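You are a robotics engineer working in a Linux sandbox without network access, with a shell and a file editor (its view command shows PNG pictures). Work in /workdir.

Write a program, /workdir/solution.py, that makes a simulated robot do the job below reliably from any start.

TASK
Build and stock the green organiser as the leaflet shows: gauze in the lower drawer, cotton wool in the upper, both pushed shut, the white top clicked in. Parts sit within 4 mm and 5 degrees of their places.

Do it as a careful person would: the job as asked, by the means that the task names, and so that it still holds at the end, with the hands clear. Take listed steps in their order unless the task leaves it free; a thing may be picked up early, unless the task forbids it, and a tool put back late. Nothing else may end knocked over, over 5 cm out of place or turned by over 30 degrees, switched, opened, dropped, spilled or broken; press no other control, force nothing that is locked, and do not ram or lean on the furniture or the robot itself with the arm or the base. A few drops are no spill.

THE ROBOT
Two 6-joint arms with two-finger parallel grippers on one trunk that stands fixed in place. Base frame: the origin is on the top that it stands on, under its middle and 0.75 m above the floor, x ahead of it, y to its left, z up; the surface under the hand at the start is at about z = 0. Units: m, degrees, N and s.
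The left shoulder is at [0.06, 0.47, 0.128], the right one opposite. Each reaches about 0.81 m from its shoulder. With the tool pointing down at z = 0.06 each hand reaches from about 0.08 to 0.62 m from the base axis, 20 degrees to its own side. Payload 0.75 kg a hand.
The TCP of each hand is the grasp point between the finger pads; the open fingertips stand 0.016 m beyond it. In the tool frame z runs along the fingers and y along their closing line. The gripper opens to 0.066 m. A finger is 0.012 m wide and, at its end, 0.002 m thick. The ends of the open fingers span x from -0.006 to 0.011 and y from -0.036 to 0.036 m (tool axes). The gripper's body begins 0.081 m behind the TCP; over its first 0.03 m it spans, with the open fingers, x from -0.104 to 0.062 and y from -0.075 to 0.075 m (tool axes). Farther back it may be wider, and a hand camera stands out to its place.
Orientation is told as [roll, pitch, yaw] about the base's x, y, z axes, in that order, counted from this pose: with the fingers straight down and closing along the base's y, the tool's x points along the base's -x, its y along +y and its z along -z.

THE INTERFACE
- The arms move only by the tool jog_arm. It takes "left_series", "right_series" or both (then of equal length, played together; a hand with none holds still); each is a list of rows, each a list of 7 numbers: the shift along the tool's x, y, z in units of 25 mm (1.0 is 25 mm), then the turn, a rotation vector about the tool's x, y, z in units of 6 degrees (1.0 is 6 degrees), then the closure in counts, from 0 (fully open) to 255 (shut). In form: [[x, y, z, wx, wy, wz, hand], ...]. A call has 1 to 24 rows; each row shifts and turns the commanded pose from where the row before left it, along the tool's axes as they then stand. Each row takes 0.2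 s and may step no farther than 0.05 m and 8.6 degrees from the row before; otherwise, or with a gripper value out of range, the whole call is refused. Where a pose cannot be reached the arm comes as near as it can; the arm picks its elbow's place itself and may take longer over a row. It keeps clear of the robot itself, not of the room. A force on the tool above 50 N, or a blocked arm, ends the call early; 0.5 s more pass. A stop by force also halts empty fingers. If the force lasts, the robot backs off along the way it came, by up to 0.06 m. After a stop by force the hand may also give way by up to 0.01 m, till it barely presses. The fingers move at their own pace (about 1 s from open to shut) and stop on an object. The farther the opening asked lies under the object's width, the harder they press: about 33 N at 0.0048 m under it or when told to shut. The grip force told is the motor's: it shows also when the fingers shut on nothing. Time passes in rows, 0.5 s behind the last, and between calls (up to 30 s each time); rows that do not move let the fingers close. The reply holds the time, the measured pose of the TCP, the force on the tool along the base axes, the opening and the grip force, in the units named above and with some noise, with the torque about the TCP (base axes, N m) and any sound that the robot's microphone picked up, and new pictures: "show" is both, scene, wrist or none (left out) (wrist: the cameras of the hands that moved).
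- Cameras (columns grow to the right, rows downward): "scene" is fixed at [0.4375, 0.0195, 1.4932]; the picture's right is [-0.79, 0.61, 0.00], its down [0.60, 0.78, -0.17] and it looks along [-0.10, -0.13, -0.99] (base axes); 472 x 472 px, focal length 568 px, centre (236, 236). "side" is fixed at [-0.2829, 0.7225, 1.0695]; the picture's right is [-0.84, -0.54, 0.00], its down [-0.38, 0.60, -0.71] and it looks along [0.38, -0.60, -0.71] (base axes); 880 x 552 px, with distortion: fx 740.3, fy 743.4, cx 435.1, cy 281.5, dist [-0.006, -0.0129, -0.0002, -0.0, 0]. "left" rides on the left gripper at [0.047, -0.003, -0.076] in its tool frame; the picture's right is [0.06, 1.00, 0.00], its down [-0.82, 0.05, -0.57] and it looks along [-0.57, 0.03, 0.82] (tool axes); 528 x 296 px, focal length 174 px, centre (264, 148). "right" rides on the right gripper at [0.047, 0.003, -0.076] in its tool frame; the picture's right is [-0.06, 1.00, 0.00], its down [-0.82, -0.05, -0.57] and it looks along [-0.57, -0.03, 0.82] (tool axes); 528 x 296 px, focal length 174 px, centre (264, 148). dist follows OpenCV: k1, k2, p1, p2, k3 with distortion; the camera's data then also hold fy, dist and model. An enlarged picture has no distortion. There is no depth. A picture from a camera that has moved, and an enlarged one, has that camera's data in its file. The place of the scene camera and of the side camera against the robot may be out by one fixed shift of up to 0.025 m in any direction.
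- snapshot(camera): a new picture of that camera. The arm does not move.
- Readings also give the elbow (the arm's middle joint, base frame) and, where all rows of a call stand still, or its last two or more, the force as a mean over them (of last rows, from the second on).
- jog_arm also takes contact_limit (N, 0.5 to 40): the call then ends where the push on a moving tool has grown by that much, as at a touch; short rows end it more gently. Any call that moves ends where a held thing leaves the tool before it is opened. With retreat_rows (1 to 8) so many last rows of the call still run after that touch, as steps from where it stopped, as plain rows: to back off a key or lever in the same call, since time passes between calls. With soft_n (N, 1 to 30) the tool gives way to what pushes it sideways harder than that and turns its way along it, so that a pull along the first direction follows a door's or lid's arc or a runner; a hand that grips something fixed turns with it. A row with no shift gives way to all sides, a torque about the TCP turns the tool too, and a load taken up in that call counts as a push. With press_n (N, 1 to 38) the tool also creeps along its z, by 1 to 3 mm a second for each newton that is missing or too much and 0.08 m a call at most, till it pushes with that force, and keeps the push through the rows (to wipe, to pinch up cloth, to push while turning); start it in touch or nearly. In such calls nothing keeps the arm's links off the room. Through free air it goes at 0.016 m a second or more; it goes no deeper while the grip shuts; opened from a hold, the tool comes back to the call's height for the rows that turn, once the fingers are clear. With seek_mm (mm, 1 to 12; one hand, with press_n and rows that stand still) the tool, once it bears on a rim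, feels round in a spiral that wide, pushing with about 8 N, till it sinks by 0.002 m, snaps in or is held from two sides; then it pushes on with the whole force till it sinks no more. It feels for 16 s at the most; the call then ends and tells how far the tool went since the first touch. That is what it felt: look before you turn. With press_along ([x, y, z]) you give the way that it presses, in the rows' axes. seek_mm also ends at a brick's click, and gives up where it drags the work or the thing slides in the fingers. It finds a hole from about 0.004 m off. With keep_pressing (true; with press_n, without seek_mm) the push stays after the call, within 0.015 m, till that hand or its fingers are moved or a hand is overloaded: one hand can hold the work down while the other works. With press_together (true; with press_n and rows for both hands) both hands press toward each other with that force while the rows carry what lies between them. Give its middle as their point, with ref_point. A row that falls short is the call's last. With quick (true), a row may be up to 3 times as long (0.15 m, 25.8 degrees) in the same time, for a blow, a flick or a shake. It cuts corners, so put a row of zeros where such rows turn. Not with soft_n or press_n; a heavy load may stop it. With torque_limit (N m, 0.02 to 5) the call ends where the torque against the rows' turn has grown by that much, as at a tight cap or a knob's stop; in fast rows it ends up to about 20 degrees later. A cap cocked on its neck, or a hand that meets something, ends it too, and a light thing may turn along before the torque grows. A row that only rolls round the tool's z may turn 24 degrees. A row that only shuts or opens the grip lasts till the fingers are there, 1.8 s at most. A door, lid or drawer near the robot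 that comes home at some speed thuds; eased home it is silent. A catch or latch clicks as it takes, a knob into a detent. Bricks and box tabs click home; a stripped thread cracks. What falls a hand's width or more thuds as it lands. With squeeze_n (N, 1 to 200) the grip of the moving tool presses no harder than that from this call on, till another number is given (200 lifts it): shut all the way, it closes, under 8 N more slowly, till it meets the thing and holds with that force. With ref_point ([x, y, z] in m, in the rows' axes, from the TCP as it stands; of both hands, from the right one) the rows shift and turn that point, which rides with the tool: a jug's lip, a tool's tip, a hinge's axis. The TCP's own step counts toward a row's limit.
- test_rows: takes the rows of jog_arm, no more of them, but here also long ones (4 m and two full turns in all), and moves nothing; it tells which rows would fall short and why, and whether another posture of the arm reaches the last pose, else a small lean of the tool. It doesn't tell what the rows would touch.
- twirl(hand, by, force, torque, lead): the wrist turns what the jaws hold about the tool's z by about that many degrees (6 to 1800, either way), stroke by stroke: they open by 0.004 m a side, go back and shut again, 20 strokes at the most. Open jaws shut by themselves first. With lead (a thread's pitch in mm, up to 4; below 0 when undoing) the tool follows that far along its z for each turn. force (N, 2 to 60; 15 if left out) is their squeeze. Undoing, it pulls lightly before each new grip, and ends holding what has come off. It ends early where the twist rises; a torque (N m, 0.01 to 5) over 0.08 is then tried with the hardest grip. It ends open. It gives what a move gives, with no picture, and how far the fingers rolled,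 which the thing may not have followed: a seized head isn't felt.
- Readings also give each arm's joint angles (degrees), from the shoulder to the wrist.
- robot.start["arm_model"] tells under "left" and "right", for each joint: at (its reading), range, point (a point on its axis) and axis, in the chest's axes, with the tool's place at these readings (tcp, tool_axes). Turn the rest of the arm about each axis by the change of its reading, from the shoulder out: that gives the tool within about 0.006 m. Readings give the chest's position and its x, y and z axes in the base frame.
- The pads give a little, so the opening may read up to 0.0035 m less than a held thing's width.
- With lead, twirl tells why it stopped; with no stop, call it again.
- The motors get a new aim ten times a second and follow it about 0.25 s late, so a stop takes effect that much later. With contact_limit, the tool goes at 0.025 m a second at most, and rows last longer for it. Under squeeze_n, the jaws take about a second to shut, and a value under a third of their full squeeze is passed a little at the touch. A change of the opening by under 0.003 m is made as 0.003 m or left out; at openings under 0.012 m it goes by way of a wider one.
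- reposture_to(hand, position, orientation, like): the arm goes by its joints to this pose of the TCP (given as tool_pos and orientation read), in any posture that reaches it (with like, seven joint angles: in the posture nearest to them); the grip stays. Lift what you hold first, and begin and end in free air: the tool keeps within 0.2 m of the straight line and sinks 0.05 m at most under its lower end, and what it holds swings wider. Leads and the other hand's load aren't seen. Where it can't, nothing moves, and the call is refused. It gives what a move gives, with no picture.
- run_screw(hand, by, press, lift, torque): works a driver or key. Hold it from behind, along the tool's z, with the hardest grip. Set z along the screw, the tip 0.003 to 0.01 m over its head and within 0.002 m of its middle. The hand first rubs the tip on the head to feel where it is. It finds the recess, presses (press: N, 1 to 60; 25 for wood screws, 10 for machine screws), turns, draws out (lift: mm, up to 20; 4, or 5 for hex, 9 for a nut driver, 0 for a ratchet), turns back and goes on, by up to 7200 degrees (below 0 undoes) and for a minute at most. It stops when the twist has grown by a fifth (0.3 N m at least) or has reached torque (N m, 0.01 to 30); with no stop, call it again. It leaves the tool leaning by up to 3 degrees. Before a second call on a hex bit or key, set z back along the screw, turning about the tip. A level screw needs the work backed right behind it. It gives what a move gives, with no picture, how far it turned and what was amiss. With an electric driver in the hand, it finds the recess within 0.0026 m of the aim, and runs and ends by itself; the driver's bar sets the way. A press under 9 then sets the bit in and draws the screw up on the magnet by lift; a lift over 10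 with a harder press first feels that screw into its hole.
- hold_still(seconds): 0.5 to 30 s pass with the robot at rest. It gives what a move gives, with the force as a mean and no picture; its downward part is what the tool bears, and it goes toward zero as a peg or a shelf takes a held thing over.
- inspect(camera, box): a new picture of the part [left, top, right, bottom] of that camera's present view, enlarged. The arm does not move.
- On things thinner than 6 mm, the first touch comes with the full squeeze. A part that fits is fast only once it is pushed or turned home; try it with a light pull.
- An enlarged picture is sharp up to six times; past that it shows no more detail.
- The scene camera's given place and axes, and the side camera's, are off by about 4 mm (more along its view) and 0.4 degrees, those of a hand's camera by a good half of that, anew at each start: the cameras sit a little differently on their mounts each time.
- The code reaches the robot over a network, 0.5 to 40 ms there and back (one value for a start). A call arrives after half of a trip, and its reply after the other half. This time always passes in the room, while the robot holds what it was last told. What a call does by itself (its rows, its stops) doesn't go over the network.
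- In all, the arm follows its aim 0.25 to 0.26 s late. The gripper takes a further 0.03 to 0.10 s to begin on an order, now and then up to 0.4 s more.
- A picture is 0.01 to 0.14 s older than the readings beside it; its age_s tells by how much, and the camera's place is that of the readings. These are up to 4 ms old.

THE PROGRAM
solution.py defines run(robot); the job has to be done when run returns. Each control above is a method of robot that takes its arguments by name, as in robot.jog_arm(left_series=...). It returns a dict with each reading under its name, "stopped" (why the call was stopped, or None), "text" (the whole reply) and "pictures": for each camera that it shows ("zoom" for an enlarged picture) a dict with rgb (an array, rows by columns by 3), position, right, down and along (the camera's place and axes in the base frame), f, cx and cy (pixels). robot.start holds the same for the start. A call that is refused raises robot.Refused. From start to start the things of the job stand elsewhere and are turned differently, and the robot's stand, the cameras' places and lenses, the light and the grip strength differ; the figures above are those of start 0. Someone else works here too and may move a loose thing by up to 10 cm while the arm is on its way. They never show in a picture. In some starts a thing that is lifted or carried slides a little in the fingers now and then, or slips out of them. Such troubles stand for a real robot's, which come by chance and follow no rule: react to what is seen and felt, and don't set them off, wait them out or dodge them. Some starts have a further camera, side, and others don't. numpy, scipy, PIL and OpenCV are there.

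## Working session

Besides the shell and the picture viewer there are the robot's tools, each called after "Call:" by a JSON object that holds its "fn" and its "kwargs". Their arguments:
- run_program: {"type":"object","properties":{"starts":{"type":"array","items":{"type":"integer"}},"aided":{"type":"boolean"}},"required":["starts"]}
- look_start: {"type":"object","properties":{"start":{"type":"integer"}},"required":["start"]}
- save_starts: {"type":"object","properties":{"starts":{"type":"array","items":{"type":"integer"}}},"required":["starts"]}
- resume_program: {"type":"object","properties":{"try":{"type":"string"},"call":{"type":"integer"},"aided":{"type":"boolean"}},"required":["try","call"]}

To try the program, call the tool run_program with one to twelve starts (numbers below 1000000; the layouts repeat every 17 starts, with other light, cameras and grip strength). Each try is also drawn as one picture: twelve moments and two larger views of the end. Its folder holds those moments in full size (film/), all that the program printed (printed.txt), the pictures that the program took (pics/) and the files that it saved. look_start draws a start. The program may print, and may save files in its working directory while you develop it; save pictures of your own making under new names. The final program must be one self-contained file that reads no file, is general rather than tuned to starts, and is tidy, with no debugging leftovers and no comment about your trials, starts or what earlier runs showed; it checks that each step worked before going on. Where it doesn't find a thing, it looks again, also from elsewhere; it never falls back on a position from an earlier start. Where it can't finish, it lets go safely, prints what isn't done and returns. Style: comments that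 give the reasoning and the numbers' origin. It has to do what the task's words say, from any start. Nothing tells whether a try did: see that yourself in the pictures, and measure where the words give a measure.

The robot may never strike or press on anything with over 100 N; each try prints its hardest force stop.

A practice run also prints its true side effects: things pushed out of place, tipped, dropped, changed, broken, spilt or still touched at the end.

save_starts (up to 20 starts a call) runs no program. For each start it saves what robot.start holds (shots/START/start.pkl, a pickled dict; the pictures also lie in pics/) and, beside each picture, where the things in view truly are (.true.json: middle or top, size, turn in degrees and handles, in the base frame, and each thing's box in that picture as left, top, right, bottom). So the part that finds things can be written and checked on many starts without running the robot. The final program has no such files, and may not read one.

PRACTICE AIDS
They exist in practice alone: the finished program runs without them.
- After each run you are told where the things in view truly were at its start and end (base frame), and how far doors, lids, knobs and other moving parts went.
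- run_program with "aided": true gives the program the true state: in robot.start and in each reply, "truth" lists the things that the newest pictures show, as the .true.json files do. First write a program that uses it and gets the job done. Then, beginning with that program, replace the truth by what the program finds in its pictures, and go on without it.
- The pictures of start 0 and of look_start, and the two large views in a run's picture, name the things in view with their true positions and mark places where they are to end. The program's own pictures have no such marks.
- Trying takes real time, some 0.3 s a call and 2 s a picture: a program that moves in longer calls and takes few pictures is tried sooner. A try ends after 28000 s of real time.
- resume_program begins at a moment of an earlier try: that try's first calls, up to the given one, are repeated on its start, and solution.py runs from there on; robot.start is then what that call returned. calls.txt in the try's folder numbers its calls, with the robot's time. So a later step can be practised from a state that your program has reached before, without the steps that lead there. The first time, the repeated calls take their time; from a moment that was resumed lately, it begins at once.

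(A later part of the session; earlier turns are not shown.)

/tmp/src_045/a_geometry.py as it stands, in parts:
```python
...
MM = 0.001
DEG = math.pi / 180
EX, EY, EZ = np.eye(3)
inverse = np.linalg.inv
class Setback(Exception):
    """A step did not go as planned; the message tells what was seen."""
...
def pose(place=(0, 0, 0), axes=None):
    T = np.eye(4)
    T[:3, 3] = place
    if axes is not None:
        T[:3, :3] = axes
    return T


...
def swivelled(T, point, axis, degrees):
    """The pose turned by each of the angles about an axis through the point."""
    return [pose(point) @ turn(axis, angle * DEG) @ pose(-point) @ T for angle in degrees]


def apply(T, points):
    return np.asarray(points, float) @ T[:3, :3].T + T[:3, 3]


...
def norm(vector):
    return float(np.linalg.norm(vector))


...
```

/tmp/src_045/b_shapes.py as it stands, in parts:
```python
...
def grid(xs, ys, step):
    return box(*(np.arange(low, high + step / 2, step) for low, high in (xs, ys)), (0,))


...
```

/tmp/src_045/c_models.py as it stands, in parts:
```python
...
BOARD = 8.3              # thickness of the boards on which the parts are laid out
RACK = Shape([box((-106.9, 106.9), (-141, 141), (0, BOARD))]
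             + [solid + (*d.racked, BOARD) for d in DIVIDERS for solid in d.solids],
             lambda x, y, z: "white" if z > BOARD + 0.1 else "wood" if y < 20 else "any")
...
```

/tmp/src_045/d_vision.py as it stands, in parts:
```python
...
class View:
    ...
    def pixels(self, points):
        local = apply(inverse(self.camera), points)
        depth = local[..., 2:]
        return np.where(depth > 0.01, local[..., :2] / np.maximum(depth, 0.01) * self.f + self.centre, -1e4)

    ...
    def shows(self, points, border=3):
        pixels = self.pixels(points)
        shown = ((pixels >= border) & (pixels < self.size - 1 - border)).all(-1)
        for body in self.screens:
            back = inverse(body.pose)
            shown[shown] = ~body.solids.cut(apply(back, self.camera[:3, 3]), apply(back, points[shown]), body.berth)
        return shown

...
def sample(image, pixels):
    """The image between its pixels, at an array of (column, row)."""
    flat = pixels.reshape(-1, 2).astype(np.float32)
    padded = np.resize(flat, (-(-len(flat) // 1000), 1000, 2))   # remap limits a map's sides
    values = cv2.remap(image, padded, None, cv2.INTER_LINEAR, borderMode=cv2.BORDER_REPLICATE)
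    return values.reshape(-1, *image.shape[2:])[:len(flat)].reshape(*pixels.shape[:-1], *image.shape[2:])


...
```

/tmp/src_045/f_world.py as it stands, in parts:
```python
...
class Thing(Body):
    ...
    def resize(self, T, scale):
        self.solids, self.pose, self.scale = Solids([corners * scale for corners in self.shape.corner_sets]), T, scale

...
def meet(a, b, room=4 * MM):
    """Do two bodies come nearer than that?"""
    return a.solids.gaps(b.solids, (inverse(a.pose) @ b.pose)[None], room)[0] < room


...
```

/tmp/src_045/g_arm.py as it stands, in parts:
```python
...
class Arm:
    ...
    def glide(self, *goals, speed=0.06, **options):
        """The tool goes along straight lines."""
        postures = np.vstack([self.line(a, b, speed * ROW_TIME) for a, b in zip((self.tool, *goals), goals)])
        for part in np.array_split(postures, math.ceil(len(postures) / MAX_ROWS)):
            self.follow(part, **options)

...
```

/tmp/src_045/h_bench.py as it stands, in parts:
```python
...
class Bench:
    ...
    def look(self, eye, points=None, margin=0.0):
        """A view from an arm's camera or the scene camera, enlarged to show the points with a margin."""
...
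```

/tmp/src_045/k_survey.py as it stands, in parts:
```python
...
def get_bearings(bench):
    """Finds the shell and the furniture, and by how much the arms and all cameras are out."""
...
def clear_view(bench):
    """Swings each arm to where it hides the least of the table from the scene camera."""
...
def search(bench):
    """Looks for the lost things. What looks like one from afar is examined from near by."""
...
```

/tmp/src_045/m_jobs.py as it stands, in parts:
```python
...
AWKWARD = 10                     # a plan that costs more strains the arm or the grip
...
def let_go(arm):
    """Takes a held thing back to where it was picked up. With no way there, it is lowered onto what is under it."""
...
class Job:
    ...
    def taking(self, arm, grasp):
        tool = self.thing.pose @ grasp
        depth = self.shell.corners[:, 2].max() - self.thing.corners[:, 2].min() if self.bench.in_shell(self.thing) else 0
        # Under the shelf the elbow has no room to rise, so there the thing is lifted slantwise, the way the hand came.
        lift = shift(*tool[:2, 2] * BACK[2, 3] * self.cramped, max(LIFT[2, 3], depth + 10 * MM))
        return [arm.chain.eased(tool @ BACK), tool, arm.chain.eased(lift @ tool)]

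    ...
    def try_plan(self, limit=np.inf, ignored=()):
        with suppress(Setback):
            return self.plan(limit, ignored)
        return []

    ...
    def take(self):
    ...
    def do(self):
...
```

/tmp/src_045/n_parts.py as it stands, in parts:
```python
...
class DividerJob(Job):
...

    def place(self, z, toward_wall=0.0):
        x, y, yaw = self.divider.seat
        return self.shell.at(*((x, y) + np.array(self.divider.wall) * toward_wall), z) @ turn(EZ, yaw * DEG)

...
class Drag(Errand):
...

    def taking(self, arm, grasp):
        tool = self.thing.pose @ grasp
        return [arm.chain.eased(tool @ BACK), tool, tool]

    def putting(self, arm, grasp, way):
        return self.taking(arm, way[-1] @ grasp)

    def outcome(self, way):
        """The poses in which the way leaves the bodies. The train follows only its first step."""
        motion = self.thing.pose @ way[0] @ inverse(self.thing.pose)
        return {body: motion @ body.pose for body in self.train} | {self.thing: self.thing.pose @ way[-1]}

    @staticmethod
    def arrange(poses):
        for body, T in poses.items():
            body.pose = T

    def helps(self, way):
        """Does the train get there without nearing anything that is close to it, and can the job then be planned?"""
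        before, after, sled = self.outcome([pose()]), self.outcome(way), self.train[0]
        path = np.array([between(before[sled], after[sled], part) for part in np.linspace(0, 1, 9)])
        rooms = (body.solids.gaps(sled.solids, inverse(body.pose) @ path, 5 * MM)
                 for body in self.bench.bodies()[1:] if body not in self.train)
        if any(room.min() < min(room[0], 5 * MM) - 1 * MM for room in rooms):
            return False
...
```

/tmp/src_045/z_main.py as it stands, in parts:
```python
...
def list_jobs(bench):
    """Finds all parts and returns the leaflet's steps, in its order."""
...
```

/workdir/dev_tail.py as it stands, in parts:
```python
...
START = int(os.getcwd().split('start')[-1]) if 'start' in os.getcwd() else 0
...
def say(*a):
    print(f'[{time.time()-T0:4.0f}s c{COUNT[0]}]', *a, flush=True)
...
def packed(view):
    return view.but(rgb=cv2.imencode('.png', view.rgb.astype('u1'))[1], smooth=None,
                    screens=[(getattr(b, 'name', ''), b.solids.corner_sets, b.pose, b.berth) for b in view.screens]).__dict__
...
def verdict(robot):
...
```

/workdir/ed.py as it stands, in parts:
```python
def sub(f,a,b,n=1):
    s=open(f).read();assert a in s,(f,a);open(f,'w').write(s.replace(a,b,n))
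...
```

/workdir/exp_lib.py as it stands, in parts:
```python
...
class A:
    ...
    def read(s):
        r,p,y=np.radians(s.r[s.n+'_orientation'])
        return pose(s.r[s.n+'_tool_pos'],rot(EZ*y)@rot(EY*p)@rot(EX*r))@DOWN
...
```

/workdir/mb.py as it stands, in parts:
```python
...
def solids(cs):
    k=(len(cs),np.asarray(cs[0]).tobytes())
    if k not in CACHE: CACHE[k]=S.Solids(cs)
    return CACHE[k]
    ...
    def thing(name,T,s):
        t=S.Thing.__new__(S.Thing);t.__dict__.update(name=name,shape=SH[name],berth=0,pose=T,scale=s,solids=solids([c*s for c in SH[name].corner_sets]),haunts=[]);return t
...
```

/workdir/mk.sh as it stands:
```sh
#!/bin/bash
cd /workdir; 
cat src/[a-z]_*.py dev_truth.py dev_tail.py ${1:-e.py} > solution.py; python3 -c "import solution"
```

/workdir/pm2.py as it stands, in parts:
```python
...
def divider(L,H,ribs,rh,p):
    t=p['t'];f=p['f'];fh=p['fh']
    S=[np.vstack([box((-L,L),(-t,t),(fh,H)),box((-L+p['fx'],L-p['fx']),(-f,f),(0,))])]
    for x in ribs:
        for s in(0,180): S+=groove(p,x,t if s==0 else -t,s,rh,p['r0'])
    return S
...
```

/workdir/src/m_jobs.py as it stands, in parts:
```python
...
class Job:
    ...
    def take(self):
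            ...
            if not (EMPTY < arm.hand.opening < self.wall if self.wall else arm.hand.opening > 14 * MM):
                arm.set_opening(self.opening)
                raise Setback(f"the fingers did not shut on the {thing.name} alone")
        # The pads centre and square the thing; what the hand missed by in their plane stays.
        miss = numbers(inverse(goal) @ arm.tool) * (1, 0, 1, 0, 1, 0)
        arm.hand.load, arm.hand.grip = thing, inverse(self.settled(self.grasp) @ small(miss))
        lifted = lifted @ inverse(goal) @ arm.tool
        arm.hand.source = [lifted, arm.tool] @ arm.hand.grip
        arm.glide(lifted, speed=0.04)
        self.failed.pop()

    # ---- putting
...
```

```bash
cd /workdir && cat src/d_vision.py
```

```text
# --------------------------------------------------------------------------------------
# Pictures, and fitting a shape's edges to them
# --------------------------------------------------------------------------------------

class View:
    """A picture with its camera. `camera` is the pose of (right, down, along) in the frame
    in which things are to be measured; `screens` are the bodies that may hide things."""

    def __init__(self, picture, camera=None, screens=()):
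        self.rgb = np.asarray(picture["rgb"], np.float32)
        self.f = float(picture["f"])
        self.centre = np.array([picture["cx"], picture["cy"]], float) - 0.5   # to pixel indices
        self.size = np.array(self.rgb.shape[1::-1])
        self.camera = given_camera(picture) if camera is None else camera
        self.screens = list(screens)
        self.smooth = cv2.GaussianBlur(self.rgb, (0, 0), 0.6)

    def pixels(self, points):
        local = apply(inverse(self.camera), points)
        depth = local[..., 2:]
        return np.where(depth > 0.01, local[..., :2] / np.maximum(depth, 0.01) * self.f + self.centre, -1e4)

    def rays(self, pixels):
        flat = (np.asarray(pixels, float) - self.centre) / self.f
        return np.concatenate([flat, np.ones_like(flat[..., :1])], -1) @ self.camera[:3, :3].T

    def at_height(self, pixels, z):
        rays = self.rays(pixels)
        return self.camera[:3, 3] + rays * (z - self.camera[2, 3]) / rays[..., 2:]

    def shows(self, points, border=3):
        pixels = self.pixels(points)
        shown = ((pixels >= border) & (pixels < self.size - 1 - border)).all(-1)
        for body in self.screens:
            back = inverse(body.pose)
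            shown[shown] = ~body.solids.cut(apply(back, self.camera[:3, 3]), apply(back, points[shown]), body.berth)
        return shown

    def but(self, **changes):
        other = copy.copy(self)
        other.__dict__.update(changes)
        return other

    def shrunk(self, factor):
        rgb = cv2.resize(self.rgb, None, fx=1 / factor, fy=1 / factor, interpolation=cv2.INTER_AREA)
        return self.but(rgb=rgb, smooth=cv2.GaussianBlur(rgb, (0, 0), 0.6), size=np.array(rgb.shape[1::-1]),
                        f=self.f / factor, centre=(self.centre + 0.5) / factor - 0.5)

    def without(self, *bodies):
        return self.but(screens=[body for body in self.screens if body not in bodies])

    def edges(self, shape, T, scale):
        """The shape's edge points in view: their indices, pixels and normals in the picture."""
        index = shape.edges_seen(apply(inverse(T), self.camera[:3, 3]) / scale)
        index = index[self.shows(apply(T, shape.points[index] * scale))]
        points = apply(T, shape.points[index] * scale)
        pixels = self.pixels(points)
        tangents = self.pixels(points + MM * shape.along[index] @ T[:3, :3].T) - pixels
        return index, pixels, unit(tangents)[:, ::-1] * (1, -1)

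    def skin(self, shape, T, scale):
        """Each of the shape's colours that is in view, with the pixels at which it should show."""
        index = shape.skin_seen(apply(inverse(T), self.camera[:3, 3]) / scale)
        index = index[self.shows(apply(T, shape.skin[index] * scale))]
        pixels, colours = self.pixels(apply(T, shape.skin[index] * scale)), shape.colours[index]
        return [(name, pixels[colours == name]) for name in np.unique(colours) if name != "any"]


def given_camera(picture):
    u, _, vt = np.linalg.svd(np.array([picture["right"], picture["down"], picture["along"]], float).T)
    return pose(picture["position"], u @ vt)


def sample(image, pixels):
    """The image between its pixels, at an array of (column, row)."""
    flat = pixels.reshape(-1, 2).astype(np.float32)
    padded = np.resize(flat, (-(-len(flat) // 1000), 1000, 2))   # remap limits a map's sides
    values = cv2.remap(image, padded, None, cv2.INTER_LINEAR, borderMode=cv2.BORDER_REPLICATE)
    return values.reshape(-1, *image.shape[2:])[:len(flat)].reshape(*pixels.shape[:-1], *image.shape[2:])


def colour_maps(view):
    """How well each pixel fits each colour that the models name, from 0 to 1."""
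    def ramp(values, no, yes):
        return np.clip((values - no) / (yes - no), 0, 1)

    log = np.log(view.smooth + 5)
    light = log.mean(-1)
    tint = log - light[..., None]
    chroma = np.abs(tint).max(-1)
    cast = np.median(tint[chroma <= max(0.15, np.percentile(chroma, 20))], axis=0)   # most of the room is grey
    red, green, blue = np.moveaxis(tint - cast, -1, 0)
    green, warm, light = green - (red + blue) / 2, red - blue, light - np.percentile(light, 97)
    grey, blue = ramp(green, 0.14, 0.07) * ramp(abs(warm - 0.03), 0.3, 0.14), ramp(warm + green.clip(0), -0.2, -0.45)
    white, bright = grey * ramp(light, -1.15, -0.75), grey * ramp(light, -0.45, -0.2)
    return {"green": ramp(green, 0.08, 0.17), "knob": ramp(green, 0.06, 0.15), "white": white, "bright": bright,
            "pale": (white + bright) / 2, "wood": ramp(warm, 0.15, 0.33),
            "brown": ramp(warm, 0.05, 0.2) * ramp(light, -0.6, -0.95),
            "label": np.maximum(white, blue) * ndimage.maximum_filter(ndimage.uniform_filter(blue, 4), 31)}


def edge_motion(view, shape, T, scale, index, pixels, normals):
    """The edge points' weights, and how each moves across its edge with the shape's shift, turn and growth."""
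    local = shape.points[index] * scale
    points = apply(T, local)
    eye_frame = apply(inverse(view.camera), points)
    pull = np.c_[normals, -(normals * eye_frame[:, :2]).sum(1) / eye_frame[:, 2]] * view.f / eye_frame[:, 2:]
    pull = pull @ view.camera[:3, :3].T @ T[:3, :3]
    # Points that crowd together in the picture tell no more than a few would.
    apart = np.linalg.norm(view.pixels(points + 3 * MM * shape.along[index] @ T[:3, :3].T) - pixels, axis=1)
    return shape.weight[index] * np.minimum(apart / 4, 1), np.c_[pull, np.cross(local, pull), (local * pull).sum(1)]


def edge_offers(view, shape, T, scale, reach):
    """Across each visible edge point of the shape, the picture's strongest edges within `reach` px:
    their offsets (px) and merits (0 to 1), followed by what edge_motion gives."""
    index, pixels, normals = view.edges(shape, T, scale)
    if len(index) < 3:
        return None
    offsets = np.arange(-reach - 1, reach + 1.01, 0.5)
    lengthwise = normals[:, None, None, ::-1] * (-1, 1) * np.array([-2, -1, 0, 1, 2])[:, None]
    spots = pixels[:, None, None] + normals[:, None, None] * offsets[:, None, None] + lengthwise
    profile = sample(view.smooth, spots).mean(2)
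    slope = profile[:, 2:] - profile[:, :-2]
    shade = slope.mean(-1)
    strength = np.sqrt(shade ** 2 + 2 * ((slope - shade[..., None]) ** 2).sum(-1))
    before, here, after = strength[:, :-2], strength[:, 1:-1], strength[:, 2:]
    place = offsets[2:-2] + 0.25 * (after - before) / np.maximum(2 * here - before - after, 1e-6)
    contrast = here / (profile[:, 2:-2].mean(-1) + 20)
    merit = np.where((here >= before) & (here > after), contrast ** 2 / (contrast ** 2 + 0.03 ** 2), 0)
    merit *= np.sqrt(here / (here.max(1, keepdims=True) + 1e-6))

    points = apply(T, shape.points[index] * scale)
    lighter = ((view.pixels(points + MM * shape.lighter[index] @ T[:3, :3].T) - pixels) * normals).sum(1)
    merit *= np.where(shade[:, 1:-1] * np.sign(lighter)[:, None] < -0.7 * here, 0.35, 1)
    best = np.argsort(-merit, axis=1)[:, :4]
    return (np.take_along_axis(place, best, 1), np.take_along_axis(merit, best, 1),
            *edge_motion(view, shape, T, scale, index, pixels, normals))


def doubt(shifts, turns, growth=1e-6, about=(0, 0, 0)):
    """Covariance of a pose and scale: shifts in mm, turns in degrees about a point of the shape."""
    spread = np.diag(np.r_[np.broadcast_to(shifts, 3) * MM, np.broadcast_to(turns, 3) * DEG, growth])
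    spread[:3, 3:6] = np.cross(about, spread[3:6, 3:6]).T
    return spread @ spread.T


CHANCE = 0.3             # the share of a shape's edges that a wrong pose finds in a busy picture


@dataclass
class Fit:
    pose: np.ndarray
    scale: float
    match: float = 0.0            # share of the expected edges that a picture shows; of several, the worst
    support: float = 0.0          # weighted number of edge points found, likewise
    covariance: np.ndarray = None
    evidence: float = -np.inf     # support beyond what chance gives, less a price for straying from the belief
    drift: np.ndarray = None      # shift, turn and growth from the belief, for one view after another
    view: View = None             # the first of the views

    @property
    def is_sound(self):
        return self.match > 0.42 and self.support > 12

    def beats(self, other):
        return self.evidence > 1.2 * other.evidence + 5

    def weakest_match(self, shape):
        """The match in the direction where it is worst. If a long thing has been shifted
        lengthwise, its sides still match, but its ends do not."""
        offers = self.view and edge_offers(self.view, shape, self.pose, self.scale, 3)
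        if not offers:
            return 0.0
        place, merit, weight, _ = offers
        normals = self.view.edges(shape, self.pose, self.scale)[2]
        met = edges_met(place, merit, 1.5)
        return eigh((normals.T * weight * met) @ normals + np.eye(2), (normals.T * weight) @ normals + 2 * np.eye(2))[0][0]

    def has_slid(self, shape):
        """Would the shape fit much better up to 100 mm farther along its length?"""
        def evidence(step):
            offers = edge_offers(self.view, shape, self.pose @ pose(step * MM * lengthwise), self.scale, 4)
            return (edges_met(*offers[:2], 2.5) - CHANCE) @ offers[2] if offers else 0.0

        lengthwise = np.eye(3)[np.argmax(shape.high - shape.low)]
        return max(evidence(step) for step in range(-99, 100, 3) if abs(step) > 10) > 1.2 * evidence(0) + 5


def edges_met(place, merit, blur):
    return (merit * np.exp(-0.5 * (place / blur) ** 2)).max(1)


def likeliest(fits):
    return max(fits, key=lambda fit: fit.evidence)


def drift_to(thing, T):
    return np.r_[numbers(inverse(thing.pose) @ T), 0]


def fit_edges(views, thing, covariance, drift, reach=6, seeds=24):
    """Refines a thing's drift, believed to be none with that covariance, till its edges meet the pictures'.

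    Thin walls give double edges and so false minima; several seeds are annealed side by side.
    """
    fit = failure = Fit(thing.pose, thing.scale, covariance=covariance, drift=0 * drift)
    random = np.random.default_rng(0)
    # Neighbouring points err alike, so their pull is reckoned as that of points 1.5 px in doubt.
    stiffness = inverse(covariance) * 1.5 ** 2
    for span, count in ((reach, seeds), (max(3, reach / 2), seeds // 2 + 1), (2, 1)):
        offers = [edge_offers(view, thing.shape, thing.pose @ small(d), thing.scale * (1 + d[6]), span)
                  for view, d in zip(views, drift.reshape(-1, 7))]
        if None in offers:
            return failure
        places, merits, weights, motions = zip(*offers)
        place, merit, weight, motion = *map(np.concatenate, (places, merits, weights)), block_diag(*motions)
        seed_spread = inverse((motion.T * weight) @ motion / weight.sum() * 16 / span ** 2 + stiffness / 2)
        steps = random.standard_normal((count, len(drift))) @ np.linalg.cholesky((seed_spread + seed_spread.T) / 2).T
        steps[0] = 0
        for blur in np.geomspace(span / 2.5, 0.6, 8):
            miss = place - (steps @ motion.T)[..., None]
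            share = merit * np.exp(-0.5 * np.minimum((miss / blur) ** 2, 60))
            met = share.max(-1)
            share *= (weight / (share.sum(-1) + 0.15))[..., None]
            normal = (motion.T * share.sum(-1)[:, None]) @ motion + stiffness
            pull = (share * miss).sum(-1) @ motion - (drift + steps) @ stiffness
            steps += np.linalg.solve(normal, pull[..., None])[..., 0]
        evidence = (met - CHANCE) @ weight - 0.3 * np.einsum("si,ij,sj->s", drift + steps, stiffness, drift + steps)
        best = np.argmax(evidence)
        drift = np.ravel([[*numbers(small(d) @ small(step)), d[6] + step[6]]
                          for d, step in zip(drift.reshape(-1, 7), steps[best].reshape(-1, 7))])
        supports = block_diag(*weights) @ met[best]
        fit = Fit(thing.pose @ small(drift), thing.scale * (1 + drift[6]), min(supports / list(map(sum, weights))), min(supports),
                  inverse(normal[best]) * 1.5 ** 2, evidence[best], drift, views[0])
    return fit


def edge_maps(view, blur):
    """How near each pixel lies to an edge of each of eight directions, less the clutter there."""
    log = np.log(view.smooth + 20)   # makes edges equally strong in dim and in bright light
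    dx, dy = (cv2.Sobel(log, cv2.CV_32F, *order, scale=1 / 8) for order in ((1, 0), (0, 1)))
    xx, yy, xy = ((a * b).mean(-1) for a, b in ((dx, dx), (dy, dy), (dx, dy)))
    angle = 0.5 * np.arctan2(2 * xy, xx - yy)
    merit = (xx + yy) / (xx + yy + 0.04 ** 2)
    maps = np.dstack([cv2.GaussianBlur(merit * np.cos(angle - k * math.pi / 8) ** 16, (0, 0), blur) for k in range(8)])
    return (maps - 0.7 * maps.mean(-1, keepdims=True)) * max(blur, 1)


def direction_of(normals):
    return np.round(np.arctan2(normals[..., 1], normals[..., 0]) * 8 / math.pi).astype(int) % 8


def search_edges(view, shape, variants, scale, reach, depths, keep=4):
    """Poses that are worth refining: the outline of each variant of the pose, at several
    relative distances, is slid over the picture by up to `reach` px."""
    pad = reach + 60
    maps = np.pad(edge_maps(view, 1.6), ((pad, pad), (pad, pad), (0, 0)))
    steps = np.arange(-reach, reach + 1, 2)
    slides = ((steps[:, None] * maps.shape[1] + steps) * 8).ravel()
    typical = variants[len(variants) // 2]
    index = view.edges(shape, typical, scale)[0]
    index = index[shape.weight[index] > 0.5]
    if len(index) < 8:
        return []
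    index = index[np.linspace(0, len(index) - 1, min(len(index), 400)).astype(int)]
    middle, eye = apply(typical, shape.points[index].mean(0) * scale), view.camera[:3, 3]
    found = []
    for variant, depth in itertools.product(variants, depths):
        T = pose((middle - eye) * (depth - 1)) @ variant
        points = apply(T, shape.points[index] * scale)
        pixels = view.pixels(points)
        tangents = view.pixels(points + MM * shape.along[index] @ T[:3, :3].T) - pixels
        columns, rows = (np.clip(pixels.round(), -59, view.size + 58).astype(int) + pad).T
        cells = (rows * maps.shape[1] + columns) * 8 + direction_of(tangents[:, ::-1] * (1, -1))
        score = maps.ravel()[slides[:, None] + cells].mean(1).reshape(len(steps), -1)
        score *= 1 - 0.15 * np.add.outer(steps ** 2, steps ** 2) / reach ** 2   # along a straight edge, all slides do alike
        peaks = np.argwhere((score == ndimage.maximum_filter(score, 3)) & (score >= 0.85 * score.max()))
        found += [(score[r, c], T, np.array([steps[c], steps[r]])) for r, c in peaks]
    chosen = []
    for _, T, slide in sorted(found, key=lambda item: -item[0]):
        if len(chosen) < keep and all(norm(slide - other) > 4 for _, other in chosen):
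            chosen.append((T, slide))
    poses = []
    for T, slide in chosen:
        old, new = unit(view.rays([view.pixels(middle), view.pixels(middle) + slide]))
        poses.append(pose(eye, rot(np.cross(old, new))) @ pose(-eye) @ T)
    return poses


def locate(view, thing, covariance, reach=0, variants=None, depths=(1,)):
    """Fits a thing near where it is believed to be; with `reach` (px) its outline is searched for first."""
    view = view.without(thing)
    stray = thing.shape.roughness * view.f / norm(thing.centre - view.camera[:3, 3])
    if stray > 1:
        view, reach = view.shrunk(stray), round(reach / stray)
    starts = [thing.pose]
    if reach:
        starts += search_edges(view, thing.shape, variants or [thing.pose], thing.scale, reach, depths)
    best = likeliest(fit_edges([view], thing, covariance, drift_to(thing, start)) for start in starts)
    return fit_edges([view], thing, covariance, best.drift, 4)


def triangulate(views, thing, covariance, *search):
    """Fits a thing to each of two views and to both at once. Returns the best fit and the part of the drift that it tells."""
    halves, both = (slice(7), slice(7, 14)), [view.without(thing) for view in views]
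    singles = [locate(view, thing, covariance[half, half], *search) for view, half in zip(views, halves)]
    joint = [fit_edges(both, thing, covariance, np.concatenate([fit.drift for fit in singles]), 4)]
    if joint[0].match < 0.65:
        # One view alone is easily wrong about the distance.
        for (view, half, fit), farther in itertools.product(zip(views, halves, singles), (-0.04, -0.02, 0, 0.02, 0.04)):
            drift = drift_to(thing, pose(farther * (thing.centre - view.camera[:3, 3])) @ fit.pose)
            drifts = covariance[:, half] @ np.linalg.solve(covariance[half, half], drift)
            joint.append(fit_edges(both, thing, covariance, drifts, seeds=12))
    fits = [*zip(singles, halves), *zip(joint, itertools.repeat(slice(14)))]
    return max(fits, key=lambda item: (item[0].is_sound, item[0].evidence))
```

```bash
cd /workdir && cat > an90.py <<'EOF'
import re,glob,numpy as np
rows=[]
for f in sorted(glob.glob('runs/0[34]*/printed.txt')):
    L=open(f).read().split('\n')
    for i,l in enumerate(L):
        if 'plan DividerJob' in l:
            fs=[]
            for m in L[i+1:i+8]:
                if ' fit ' in m and 'divider' in m: fs.append(m)
                if ' take ' in m or ' plan ' in m: break
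            if len(fs)==2 and ' take ' in m:
                d=[np.array(re.search(r' d \[(.*?)\]',x).group(1).split(),float) for x in fs]; sd=[np.array(re.search(r' sd \[(.*?)\]',x).group(1).split(),float) for x in fs]
                rows.append((f.split('/')[1],' '.join(l.split('DividerJob')[1].split()[:2]),d[0][3],d[1][3],sd[0][3],sd[1][3],d[0][5]+d[1][5],re.findall(r'fit (\d+)',' '.join(fs))))
print(len(rows)); t=np.array([r[2]+r[3] for r in rows]); print(np.percentile(abs(t),[50,75,90,95,99,100]).round(1))
for r in rows:
    if abs(r[2]+r[3])>2: print(r)
print(np.percentile([abs(r[6]) for r in rows],[50,90,99,100]))
EOF
python3 an90.py; grep -n -B2 -A14 '^RACK\|^def rack' src/c_models.py | cut -c1-140; grep -n -A6 'def swivelled\|def meet' src/*.py
```

```text
292
[0.4 1.  1.7 2.6 3.4 3.7]
('030_start177', 'left short', np.float64(-0.2), np.float64(-2.51), np.float64(0.24), np.float64(0.53), np.float64(2.35), ['070', '071'])
('030_start177', 'right short', np.float64(2.93), np.float64(-0.07), np.float64(0.24), np.float64(0.24), np.float64(2.3600000000000003), ['088', '089'])
('030_start184', 'tall short', np.float64(2.28), np.float64(-0.18), np.float64(0.13), np.float64(0.13), np.float64(-0.019999999999999997), ['106', '107'])
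('032_start188', 'low long', np.float64(-3.98), np.float64(0.88), np.float64(0.25), np.float64(0.23), np.float64(-0.07), ['091', '092'])
('032_start193', 'low long', np.float64(-2.5), np.float64(0.21), np.float64(0.22), np.float64(0.21), np.float64(0.0), ['057', '058'])
('032_start193', 'tall short', np.float64(3.41), np.float64(0.01), np.float64(0.13), np.float64(0.12), np.float64(-0.43), ['096', '097'])
('034_start143', 'low long', np.float64(2.27), np.float64(0.12), np.float64(0.21), np.float64(0.21), np.float64(0.8), ['063', '064'])
('034_start143', 'tall short', np.float64(3.62), np.float64(0.08), np.float64(0.13), np.float64(2.77), np.float64(0.85), ['099', '100'])
('034_start159', 'low long', np.float64(2.6), np.float64(-0.07), np.float64(0.21), np.float64(0.21), np.float64(0.44), ['061', '062'])
('034_start159', 'left short', np.float64(3.51), np.float64(-0.1), np.float64(0.2), np.float64(0.19), np.float64(0.37), ['074', '075'])
('034_start159', 'tall short', np.float64(3.4), np.float64(-0.13), np.float64(0.13), np.float64(0.14), np.float64(0.46), ['118', '119'])
('034_start182', 'low long', np.float64(1.78), np.float64(0.27), np.float64(0.22), np.float64(0.21), np.float64(0.76), ['068', '069'])
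('034_start194', 'low long', np.float64(2.3), np.float64(0.3), np.float64(0.21), np.float64(0.54), np.float64(0.15999999999999998), ['059', '060'])
('034_start194', 'tall short', np.float64(3.38), np.float64(-0.09), np.float64(0.13), np.float64(0.14), np.float64(-0.10999999999999999), ['097', '098'])
('034_start211', 'left short', np.float64(2.3), np.float64(0.02), np.float64(0.2), np.float64(0.19), np.float64(0.93), ['074', '075'])
('034_start211', 'right short', np.float64(6.97), np.float64(-3.61), np.float64(0.2), np.float64(0.74), np.float64(-0.36), ['085', '086'])
('034_start211', 'tall short', np.float64(2.77), np.float64(0.18), np.float64(0.34), np.float64(0.14), np.float64(0.8300000000000001), ['096', '097'])
('036_start216', 'right short', np.float64(1.87), np.float64(0.24), np.float64(0.22), np.float64(0.21), np.float64(0.36), ['081', '082'])
('036_start216', 'tall short', np.float64(-2.75), np.float64(0.03), np.float64(0.18), np.float64(2.78), np.float64(0.37), ['095', '096'])
('039_start219', 'left short', np.float64(-2.25), np.float64(-0.6), np.float64(0.2), np.float64(0.39), np.float64(0.010000000000000009), ['128', '129'])
('039_start219', 'tall short', np.float64(2.94), np.float64(0.01), np.float64(0.14), np.float64(0.13), np.float64(0.08), ['151', '152'])
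('039_start226', 'tall short', np.float64(3.23), np.float64(-0.05), np.float64(0.14), np.float64(2.78), np.float64(-0.21999999999999997), ['141', '142'])
('039_start228', 'low long', np.float64(2.53), np.float64(-0.25), np.float64(0.19), np.float64(0.21), np.float64(-0.11000000000000001), ['105', '106'])
('039_start231', 'tall short', np.float64(-3.43), np.float64(0.29), np.float64(0.14), np.float64(0.13), np.float64(-0.16), ['181', '182'])
('042_start240', 'tall short', np.float64(2.82), np.float64(-0.33), np.float64(0.14), np.float64(0.15), np.float64(-0.25), ['145', '146'])
[0.12  0.426 1.167 2.67 ]
142-            Divider("tall short divider", 52.2, 59.9, (), (66.5, -113.7), (TRAY_X, BACK_ROW, 90), 60, 68, (0, 1))]
143-BOARD = 8.3              # thickness of the boards on which the parts are laid out
144:RACK = Shape([box((-106.9, 106.9), (-141, 141), (0, BOARD))]
145-             + [solid + (*d.racked, BOARD) for d in DIVIDERS for solid in d.solids],
146-             lambda x, y, z: "white" if z > BOARD + 0.1 else "wood" if y < 20 else "any")
147-
148-# How each thing may rest on the table, the right way up first.
149-RESTS = {shape: [np.eye(4)] for shape in (SHELL, RACK, DRAWER, GAUZE, COTTON, TOP, BOTTLE)}
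150-RESTS[BOTTLE].append(shift(-50 * MM, 0, 17.1 * MM) @ turn(EY, math.pi / 2))
151-RESTS.update({d.shape: [np.eye(4), shift(z=(PLATE + 3.6 * bool(d.grooves)) * MM) @ turn(EX, math.pi / 2) @ pose(-d.shape.middle)]
152-              for d in DIVIDERS})
153-
154-# From afar, the things themselves score more than this, and whatever else looks like them scores less.
155-LIKENESS = {SHELL: 0.25, RACK: 0.25, BOTTLE: 0.22, DRAWER: 0.5, GAUZE: 0.5, COTTON: 0.55, TOP: 0.6}
src/a_geometry.py:72:def swivelled(T, point, axis, degrees):
src/a_geometry.py-73-    """The pose turned by each of the angles about an axis through the point."""
src/a_geometry.py-74-    return [pose(point) @ turn(axis, angle * DEG) @ pose(-point) @ T for angle in degrees]
src/a_geometry.py-75-
src/a_geometry.py-76-
src/a_geometry.py-77-def apply(T, points):
src/a_geometry.py-78-    return np.asarray(points, float) @ T[:3, :3].T + T[:3, 3]
--
src/f_world.py:46:def meet(a, b, room=4 * MM):
src/f_world.py-47-    """Do two bodies come nearer than that?"""
src/f_world.py-48-    return a.solids.gaps(b.solids, (inverse(a.pose) @ b.pose)[None], room)[0] < room
src/f_world.py-49-
src/f_world.py-50-
src/f_world.py-51-# The workplace (mm). Its frame lies on the table under the shelf's near front corner, x along the shelf.
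src/f_world.py-52-SHELF = box((-6, 492), (-168, 0), (369, 390))
```

```bash
cd /workdir && python3 - <<'EOF'
import cv2,numpy as np
fs=['045_start272/pics/385_zoom','045_start272/pics/387_zoom','046_start272/pics/395_right','046_start272/pics/399_right','046_start272/pics/403_right','046_start272/pics/407_right']
I=[cv2.resize((255*(cv2.imread(f'runs/{f}.png')/255)**.7).astype('u1'),(640,360),interpolation=cv2.INTER_CUBIC) for f in fs]
cv2.imwrite('v/out.png',np.vstack([np.hstack(I[k:k+2]) for k in (0,2,4)]))
EOF
```

```text
(no output)
```

View /workdir/v/out.png

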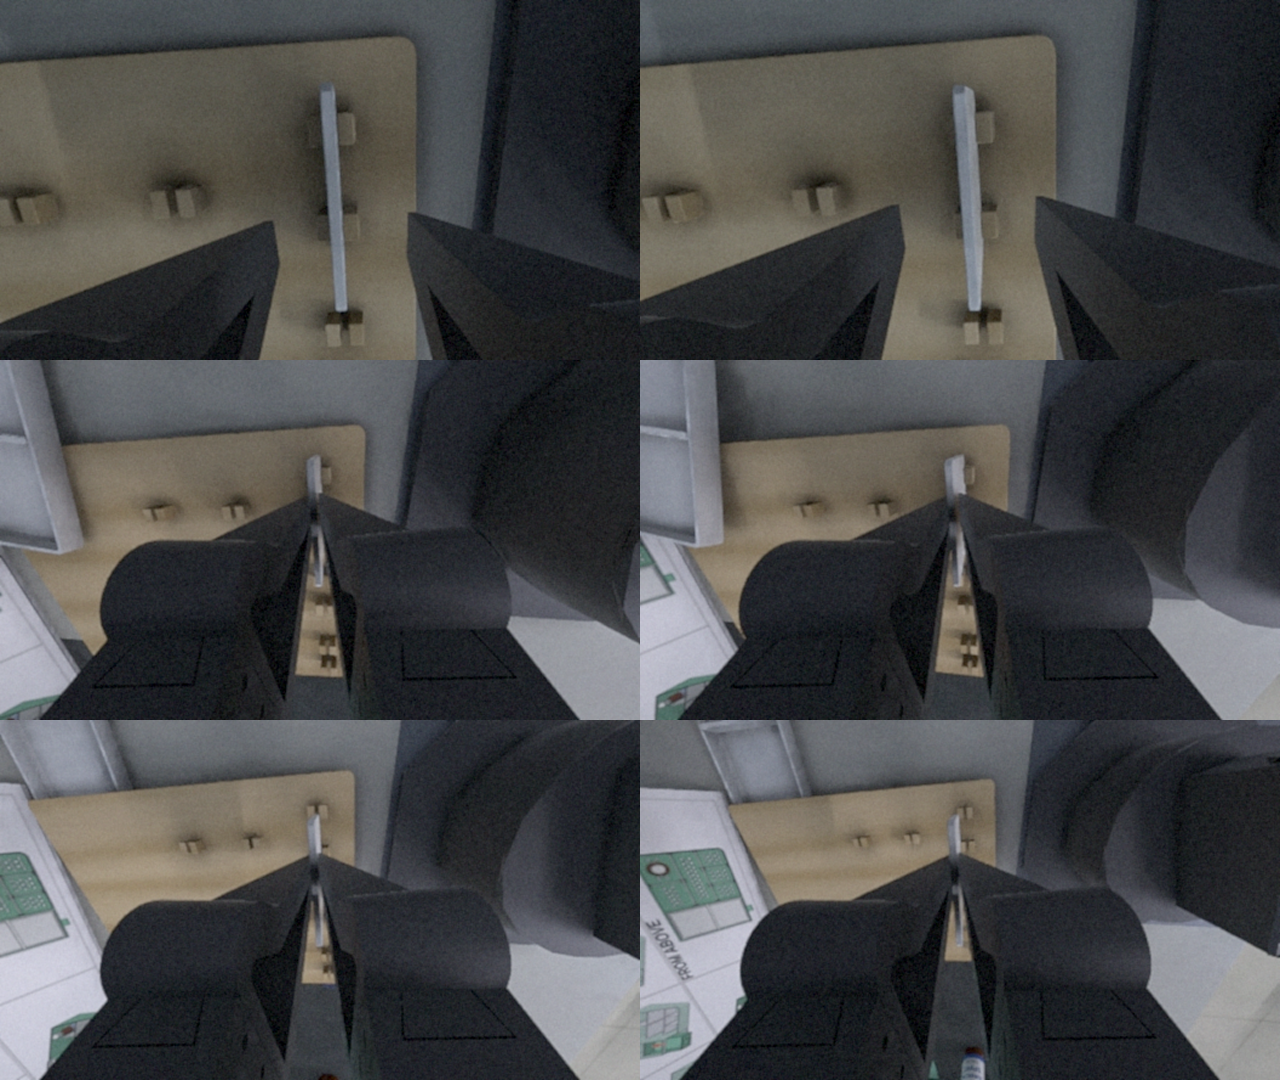

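```bash
cd /workdir && grep -n -A5 '^def grid' src/*.py | cut -c1-150; grep -n '^WORK_AREA' src/*.py; grep -n 'def lift\|\.lift\b' src/*.py; cat ed.py | head -20; sed -n '/^def run/,$p' src/z_main.py; sed -n '1,/^def run/p' src/z_main.py
```

```text
src/b_shapes.py:11:def grid(xs, ys, step):
src/b_shapes.py-12-    return box(*(np.arange(low, high + step / 2, step) for low, high in (xs, ys)), (0,))
src/b_shapes.py-13-
src/b_shapes.py-14-
src/b_shapes.py-15-def prism(outline, zs):
src/b_shapes.py-16-    return np.array([(x, y, z) for x, y in outline for z in zs], float)
src/f_world.py:67:WORK_AREA = (-0.03, 0.68), (-0.65, 0.62)
def sub(f,a,b,n=1):
    s=open(f).read();assert a in s,(f,a);open(f,'w').write(s.replace(a,b,n))
def cut(f,a,b,new):
    s=open(f).read();i=s.index(a);k=s.index(b,i) if b else len(s);open(f,'w').write(s[:i]+new+s[k:])
import glob
A,B,C,D,E,F,G,H,I=(glob.glob(f'/workdir/src/{c}_*.py')[0] for c in 'abcdefghi');M='/workdir/src/m_jobs.py';T='/workdir/dev_tail.py'
K='/workdir/src/k_survey.py';N='/workdir/src/n_parts.py';Z='/workdir/src/z_main.py'
def run(robot):
    bench, jobs = Bench(robot), []
    try:
        get_bearings(bench)
        jobs = list_jobs(bench)
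        while jobs:
            jobs[0].do()
            jobs.pop(0)
        print("The organiser is built and stocked.")
    except (Setback, robot.Refused) as setback:
        print(f"Stopped, {setback}. Not done: {', '.join(job.thing.name for job in jobs) or 'all steps'}.")
    with suppress(Setback, robot.Refused):
        for arm in bench.arms:
            if arm.hand.load:
                let_go(arm)
        clear_view(bench)


# --------------------------------------------------------------------------------------
# The whole job
# --------------------------------------------------------------------------------------

def list_jobs(bench):
    """Finds all parts and returns the leaflet's steps, in its order."""
    shell = bench.shell
    kit = (("dividers' board", RACK), ("drawer", DRAWER), ("drawer", DRAWER), ("gauze", GAUZE), ("cotton wool", COTTON),
           ("top", TOP), ("bottle", BOTTLE))
    rack, *drawers, gauze, cotton, top, bottle = bench.lost = [Thing(name, shape, pose(), shell.scale) for name, shape in kit]
    roll_call(bench)
    if bench.lost:
        raise Setback("not found: " + ", ".join(thing.name for thing in bench.lost))
    # The drawers are alike. The one that stands nearer to the slots goes first, so that it is out of the way.
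    lower, upper = sorted(drawers, key=lambda drawer: norm(drawer.centre - (shell.pose @ shell.at(BAY_X, -160))[:3, 3]))
    lower.name, upper.name = "lower drawer", "upper drawer"
    return [*(DividerJob(bench, thing, divider) for thing, divider in zip(unpack(bench, rack), DIVIDERS)),
            DrawerJob(bench, lower), StockJob(bench, gauze), DrawerJob(bench, upper, RAIL), StockJob(bench, cotton, RAIL),
            BottleJob(bench, bottle), TopJob(bench, top)]


def run(robot):
```

```bash
cd /workdir && PYTHONPATH=. python3 - <<'EOF'
from ed import *
sub(M,"""        arm.glide(lifted, speed=0.04)
        self.failed.pop()
""","""        self.lift(lifted)
        self.failed.pop()

    def lift(self, goal):
        self.arm.glide(goal, speed=0.04)
""")
sub(N,"""    def place(self, z, toward_wall=0.0):
        x, y, yaw = self.divider.seat
""",'''    def taking(self, arm, grasp):
        """A hand that shared its slight lean could jam it between the pegs, so it is taken as if it stood upright."""
        lean = self.thing.pose[2, 1] / DEG
        return super().taking(arm, *swivelled(grasp, self.thing.solids.middle, EX, [-lean * (abs(lean) < 3 * self.lean)]))

    def lift(self, goal):
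        """If it jams all the same, the board rises too, and so keeps its place in the hand's picture."""
        arm, board = self.arm, self.bench.boards[0]
        racked, before = meet(board, self.thing), self.bench.look(arm)
        spots = apply(board.pose, grid(*zip(RACK.low[:2] * 1.1, RACK.high[:2] * 1.1), 2 * MM) + BOARD * MM * EZ)
        spots = spots[before.shows(spots) & (np.linalg.norm(spots - self.thing.centre, axis=1) < 0.12)]
        super().lift(goal)
        after = self.bench.look(arm)
        spots = spots[after.shows(spots)]
        if racked and len(spots) > 100:
            was = sample(before.smooth, before.pixels(spots)).ravel()
            risen, stayed = (np.corrcoef(was, sample(after.smooth, view.pixels(spots)).ravel())[0, 1] for view in (before, after))
            if risen > stayed:
                let_go(arm)
                raise Setback("its board has risen with it")

    def place(self, z, toward_wall=0.0):
        x, y, yaw = self.divider.seat
''')
EOF
cat > e47.py <<'EOF'
FORCE = [0]
_tk = DividerJob.taking
def tk(self, arm, grasp):
    if FORCE[0]:
        side = np.sign(apply(inverse(self.thing.pose), self.bench.boards[0].pose[:3, 3])[1])
        grasp, = swivelled(grasp, np.zeros(3), EX, [FORCE[0] * side])
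    return _tk(self, arm, grasp)
DividerJob.taking = tk
_lf = DividerJob.lift
def lf(self, goal):
    b = self.bench; views = []; look = b.look
    def truth(): return [(t['name'], t['centre'], t['yaw'], t['tilt'], t['foot_top_z']) for t in b.robot.robot.snapshot(camera='scene')['truth'] if 'divider board' in t['name']]
    def spy(*a):
        v = look(*a); views.append((packed(v), truth())); return v
    b.look = spy; centre = self.thing.centre
    try: _lf(self, goal)
    finally:
        del b.look; say('LIFT', self.thing.name, FORCE, [v[1] for v in views])
        pickle.dump((views, b.boards[0].pose, centre, self.thing.name, self.thing.scale, FORCE[0]), open(f'l{COUNT[0]:03d}.pkl', 'wb'))
DividerJob.lift = lf
def main(robot):
    b = Bench(robot); get_bearings(b); jobs = list_jobs(b)
    for k, job in enumerate(jobs[:5]):
        if (k + START) % 2 == 0 and job.try_plan(AWKWARD):
            FORCE[0] = 6
            try: job.take()
            except Setback as s: say('SETBACK', s)
            FORCE[0] = 0
        job.do()
    clear_view(b); verdict(robot)
EOF
./mk.sh e47.py; awk 'length>130' src/*.py
```

```text
(no output)
```

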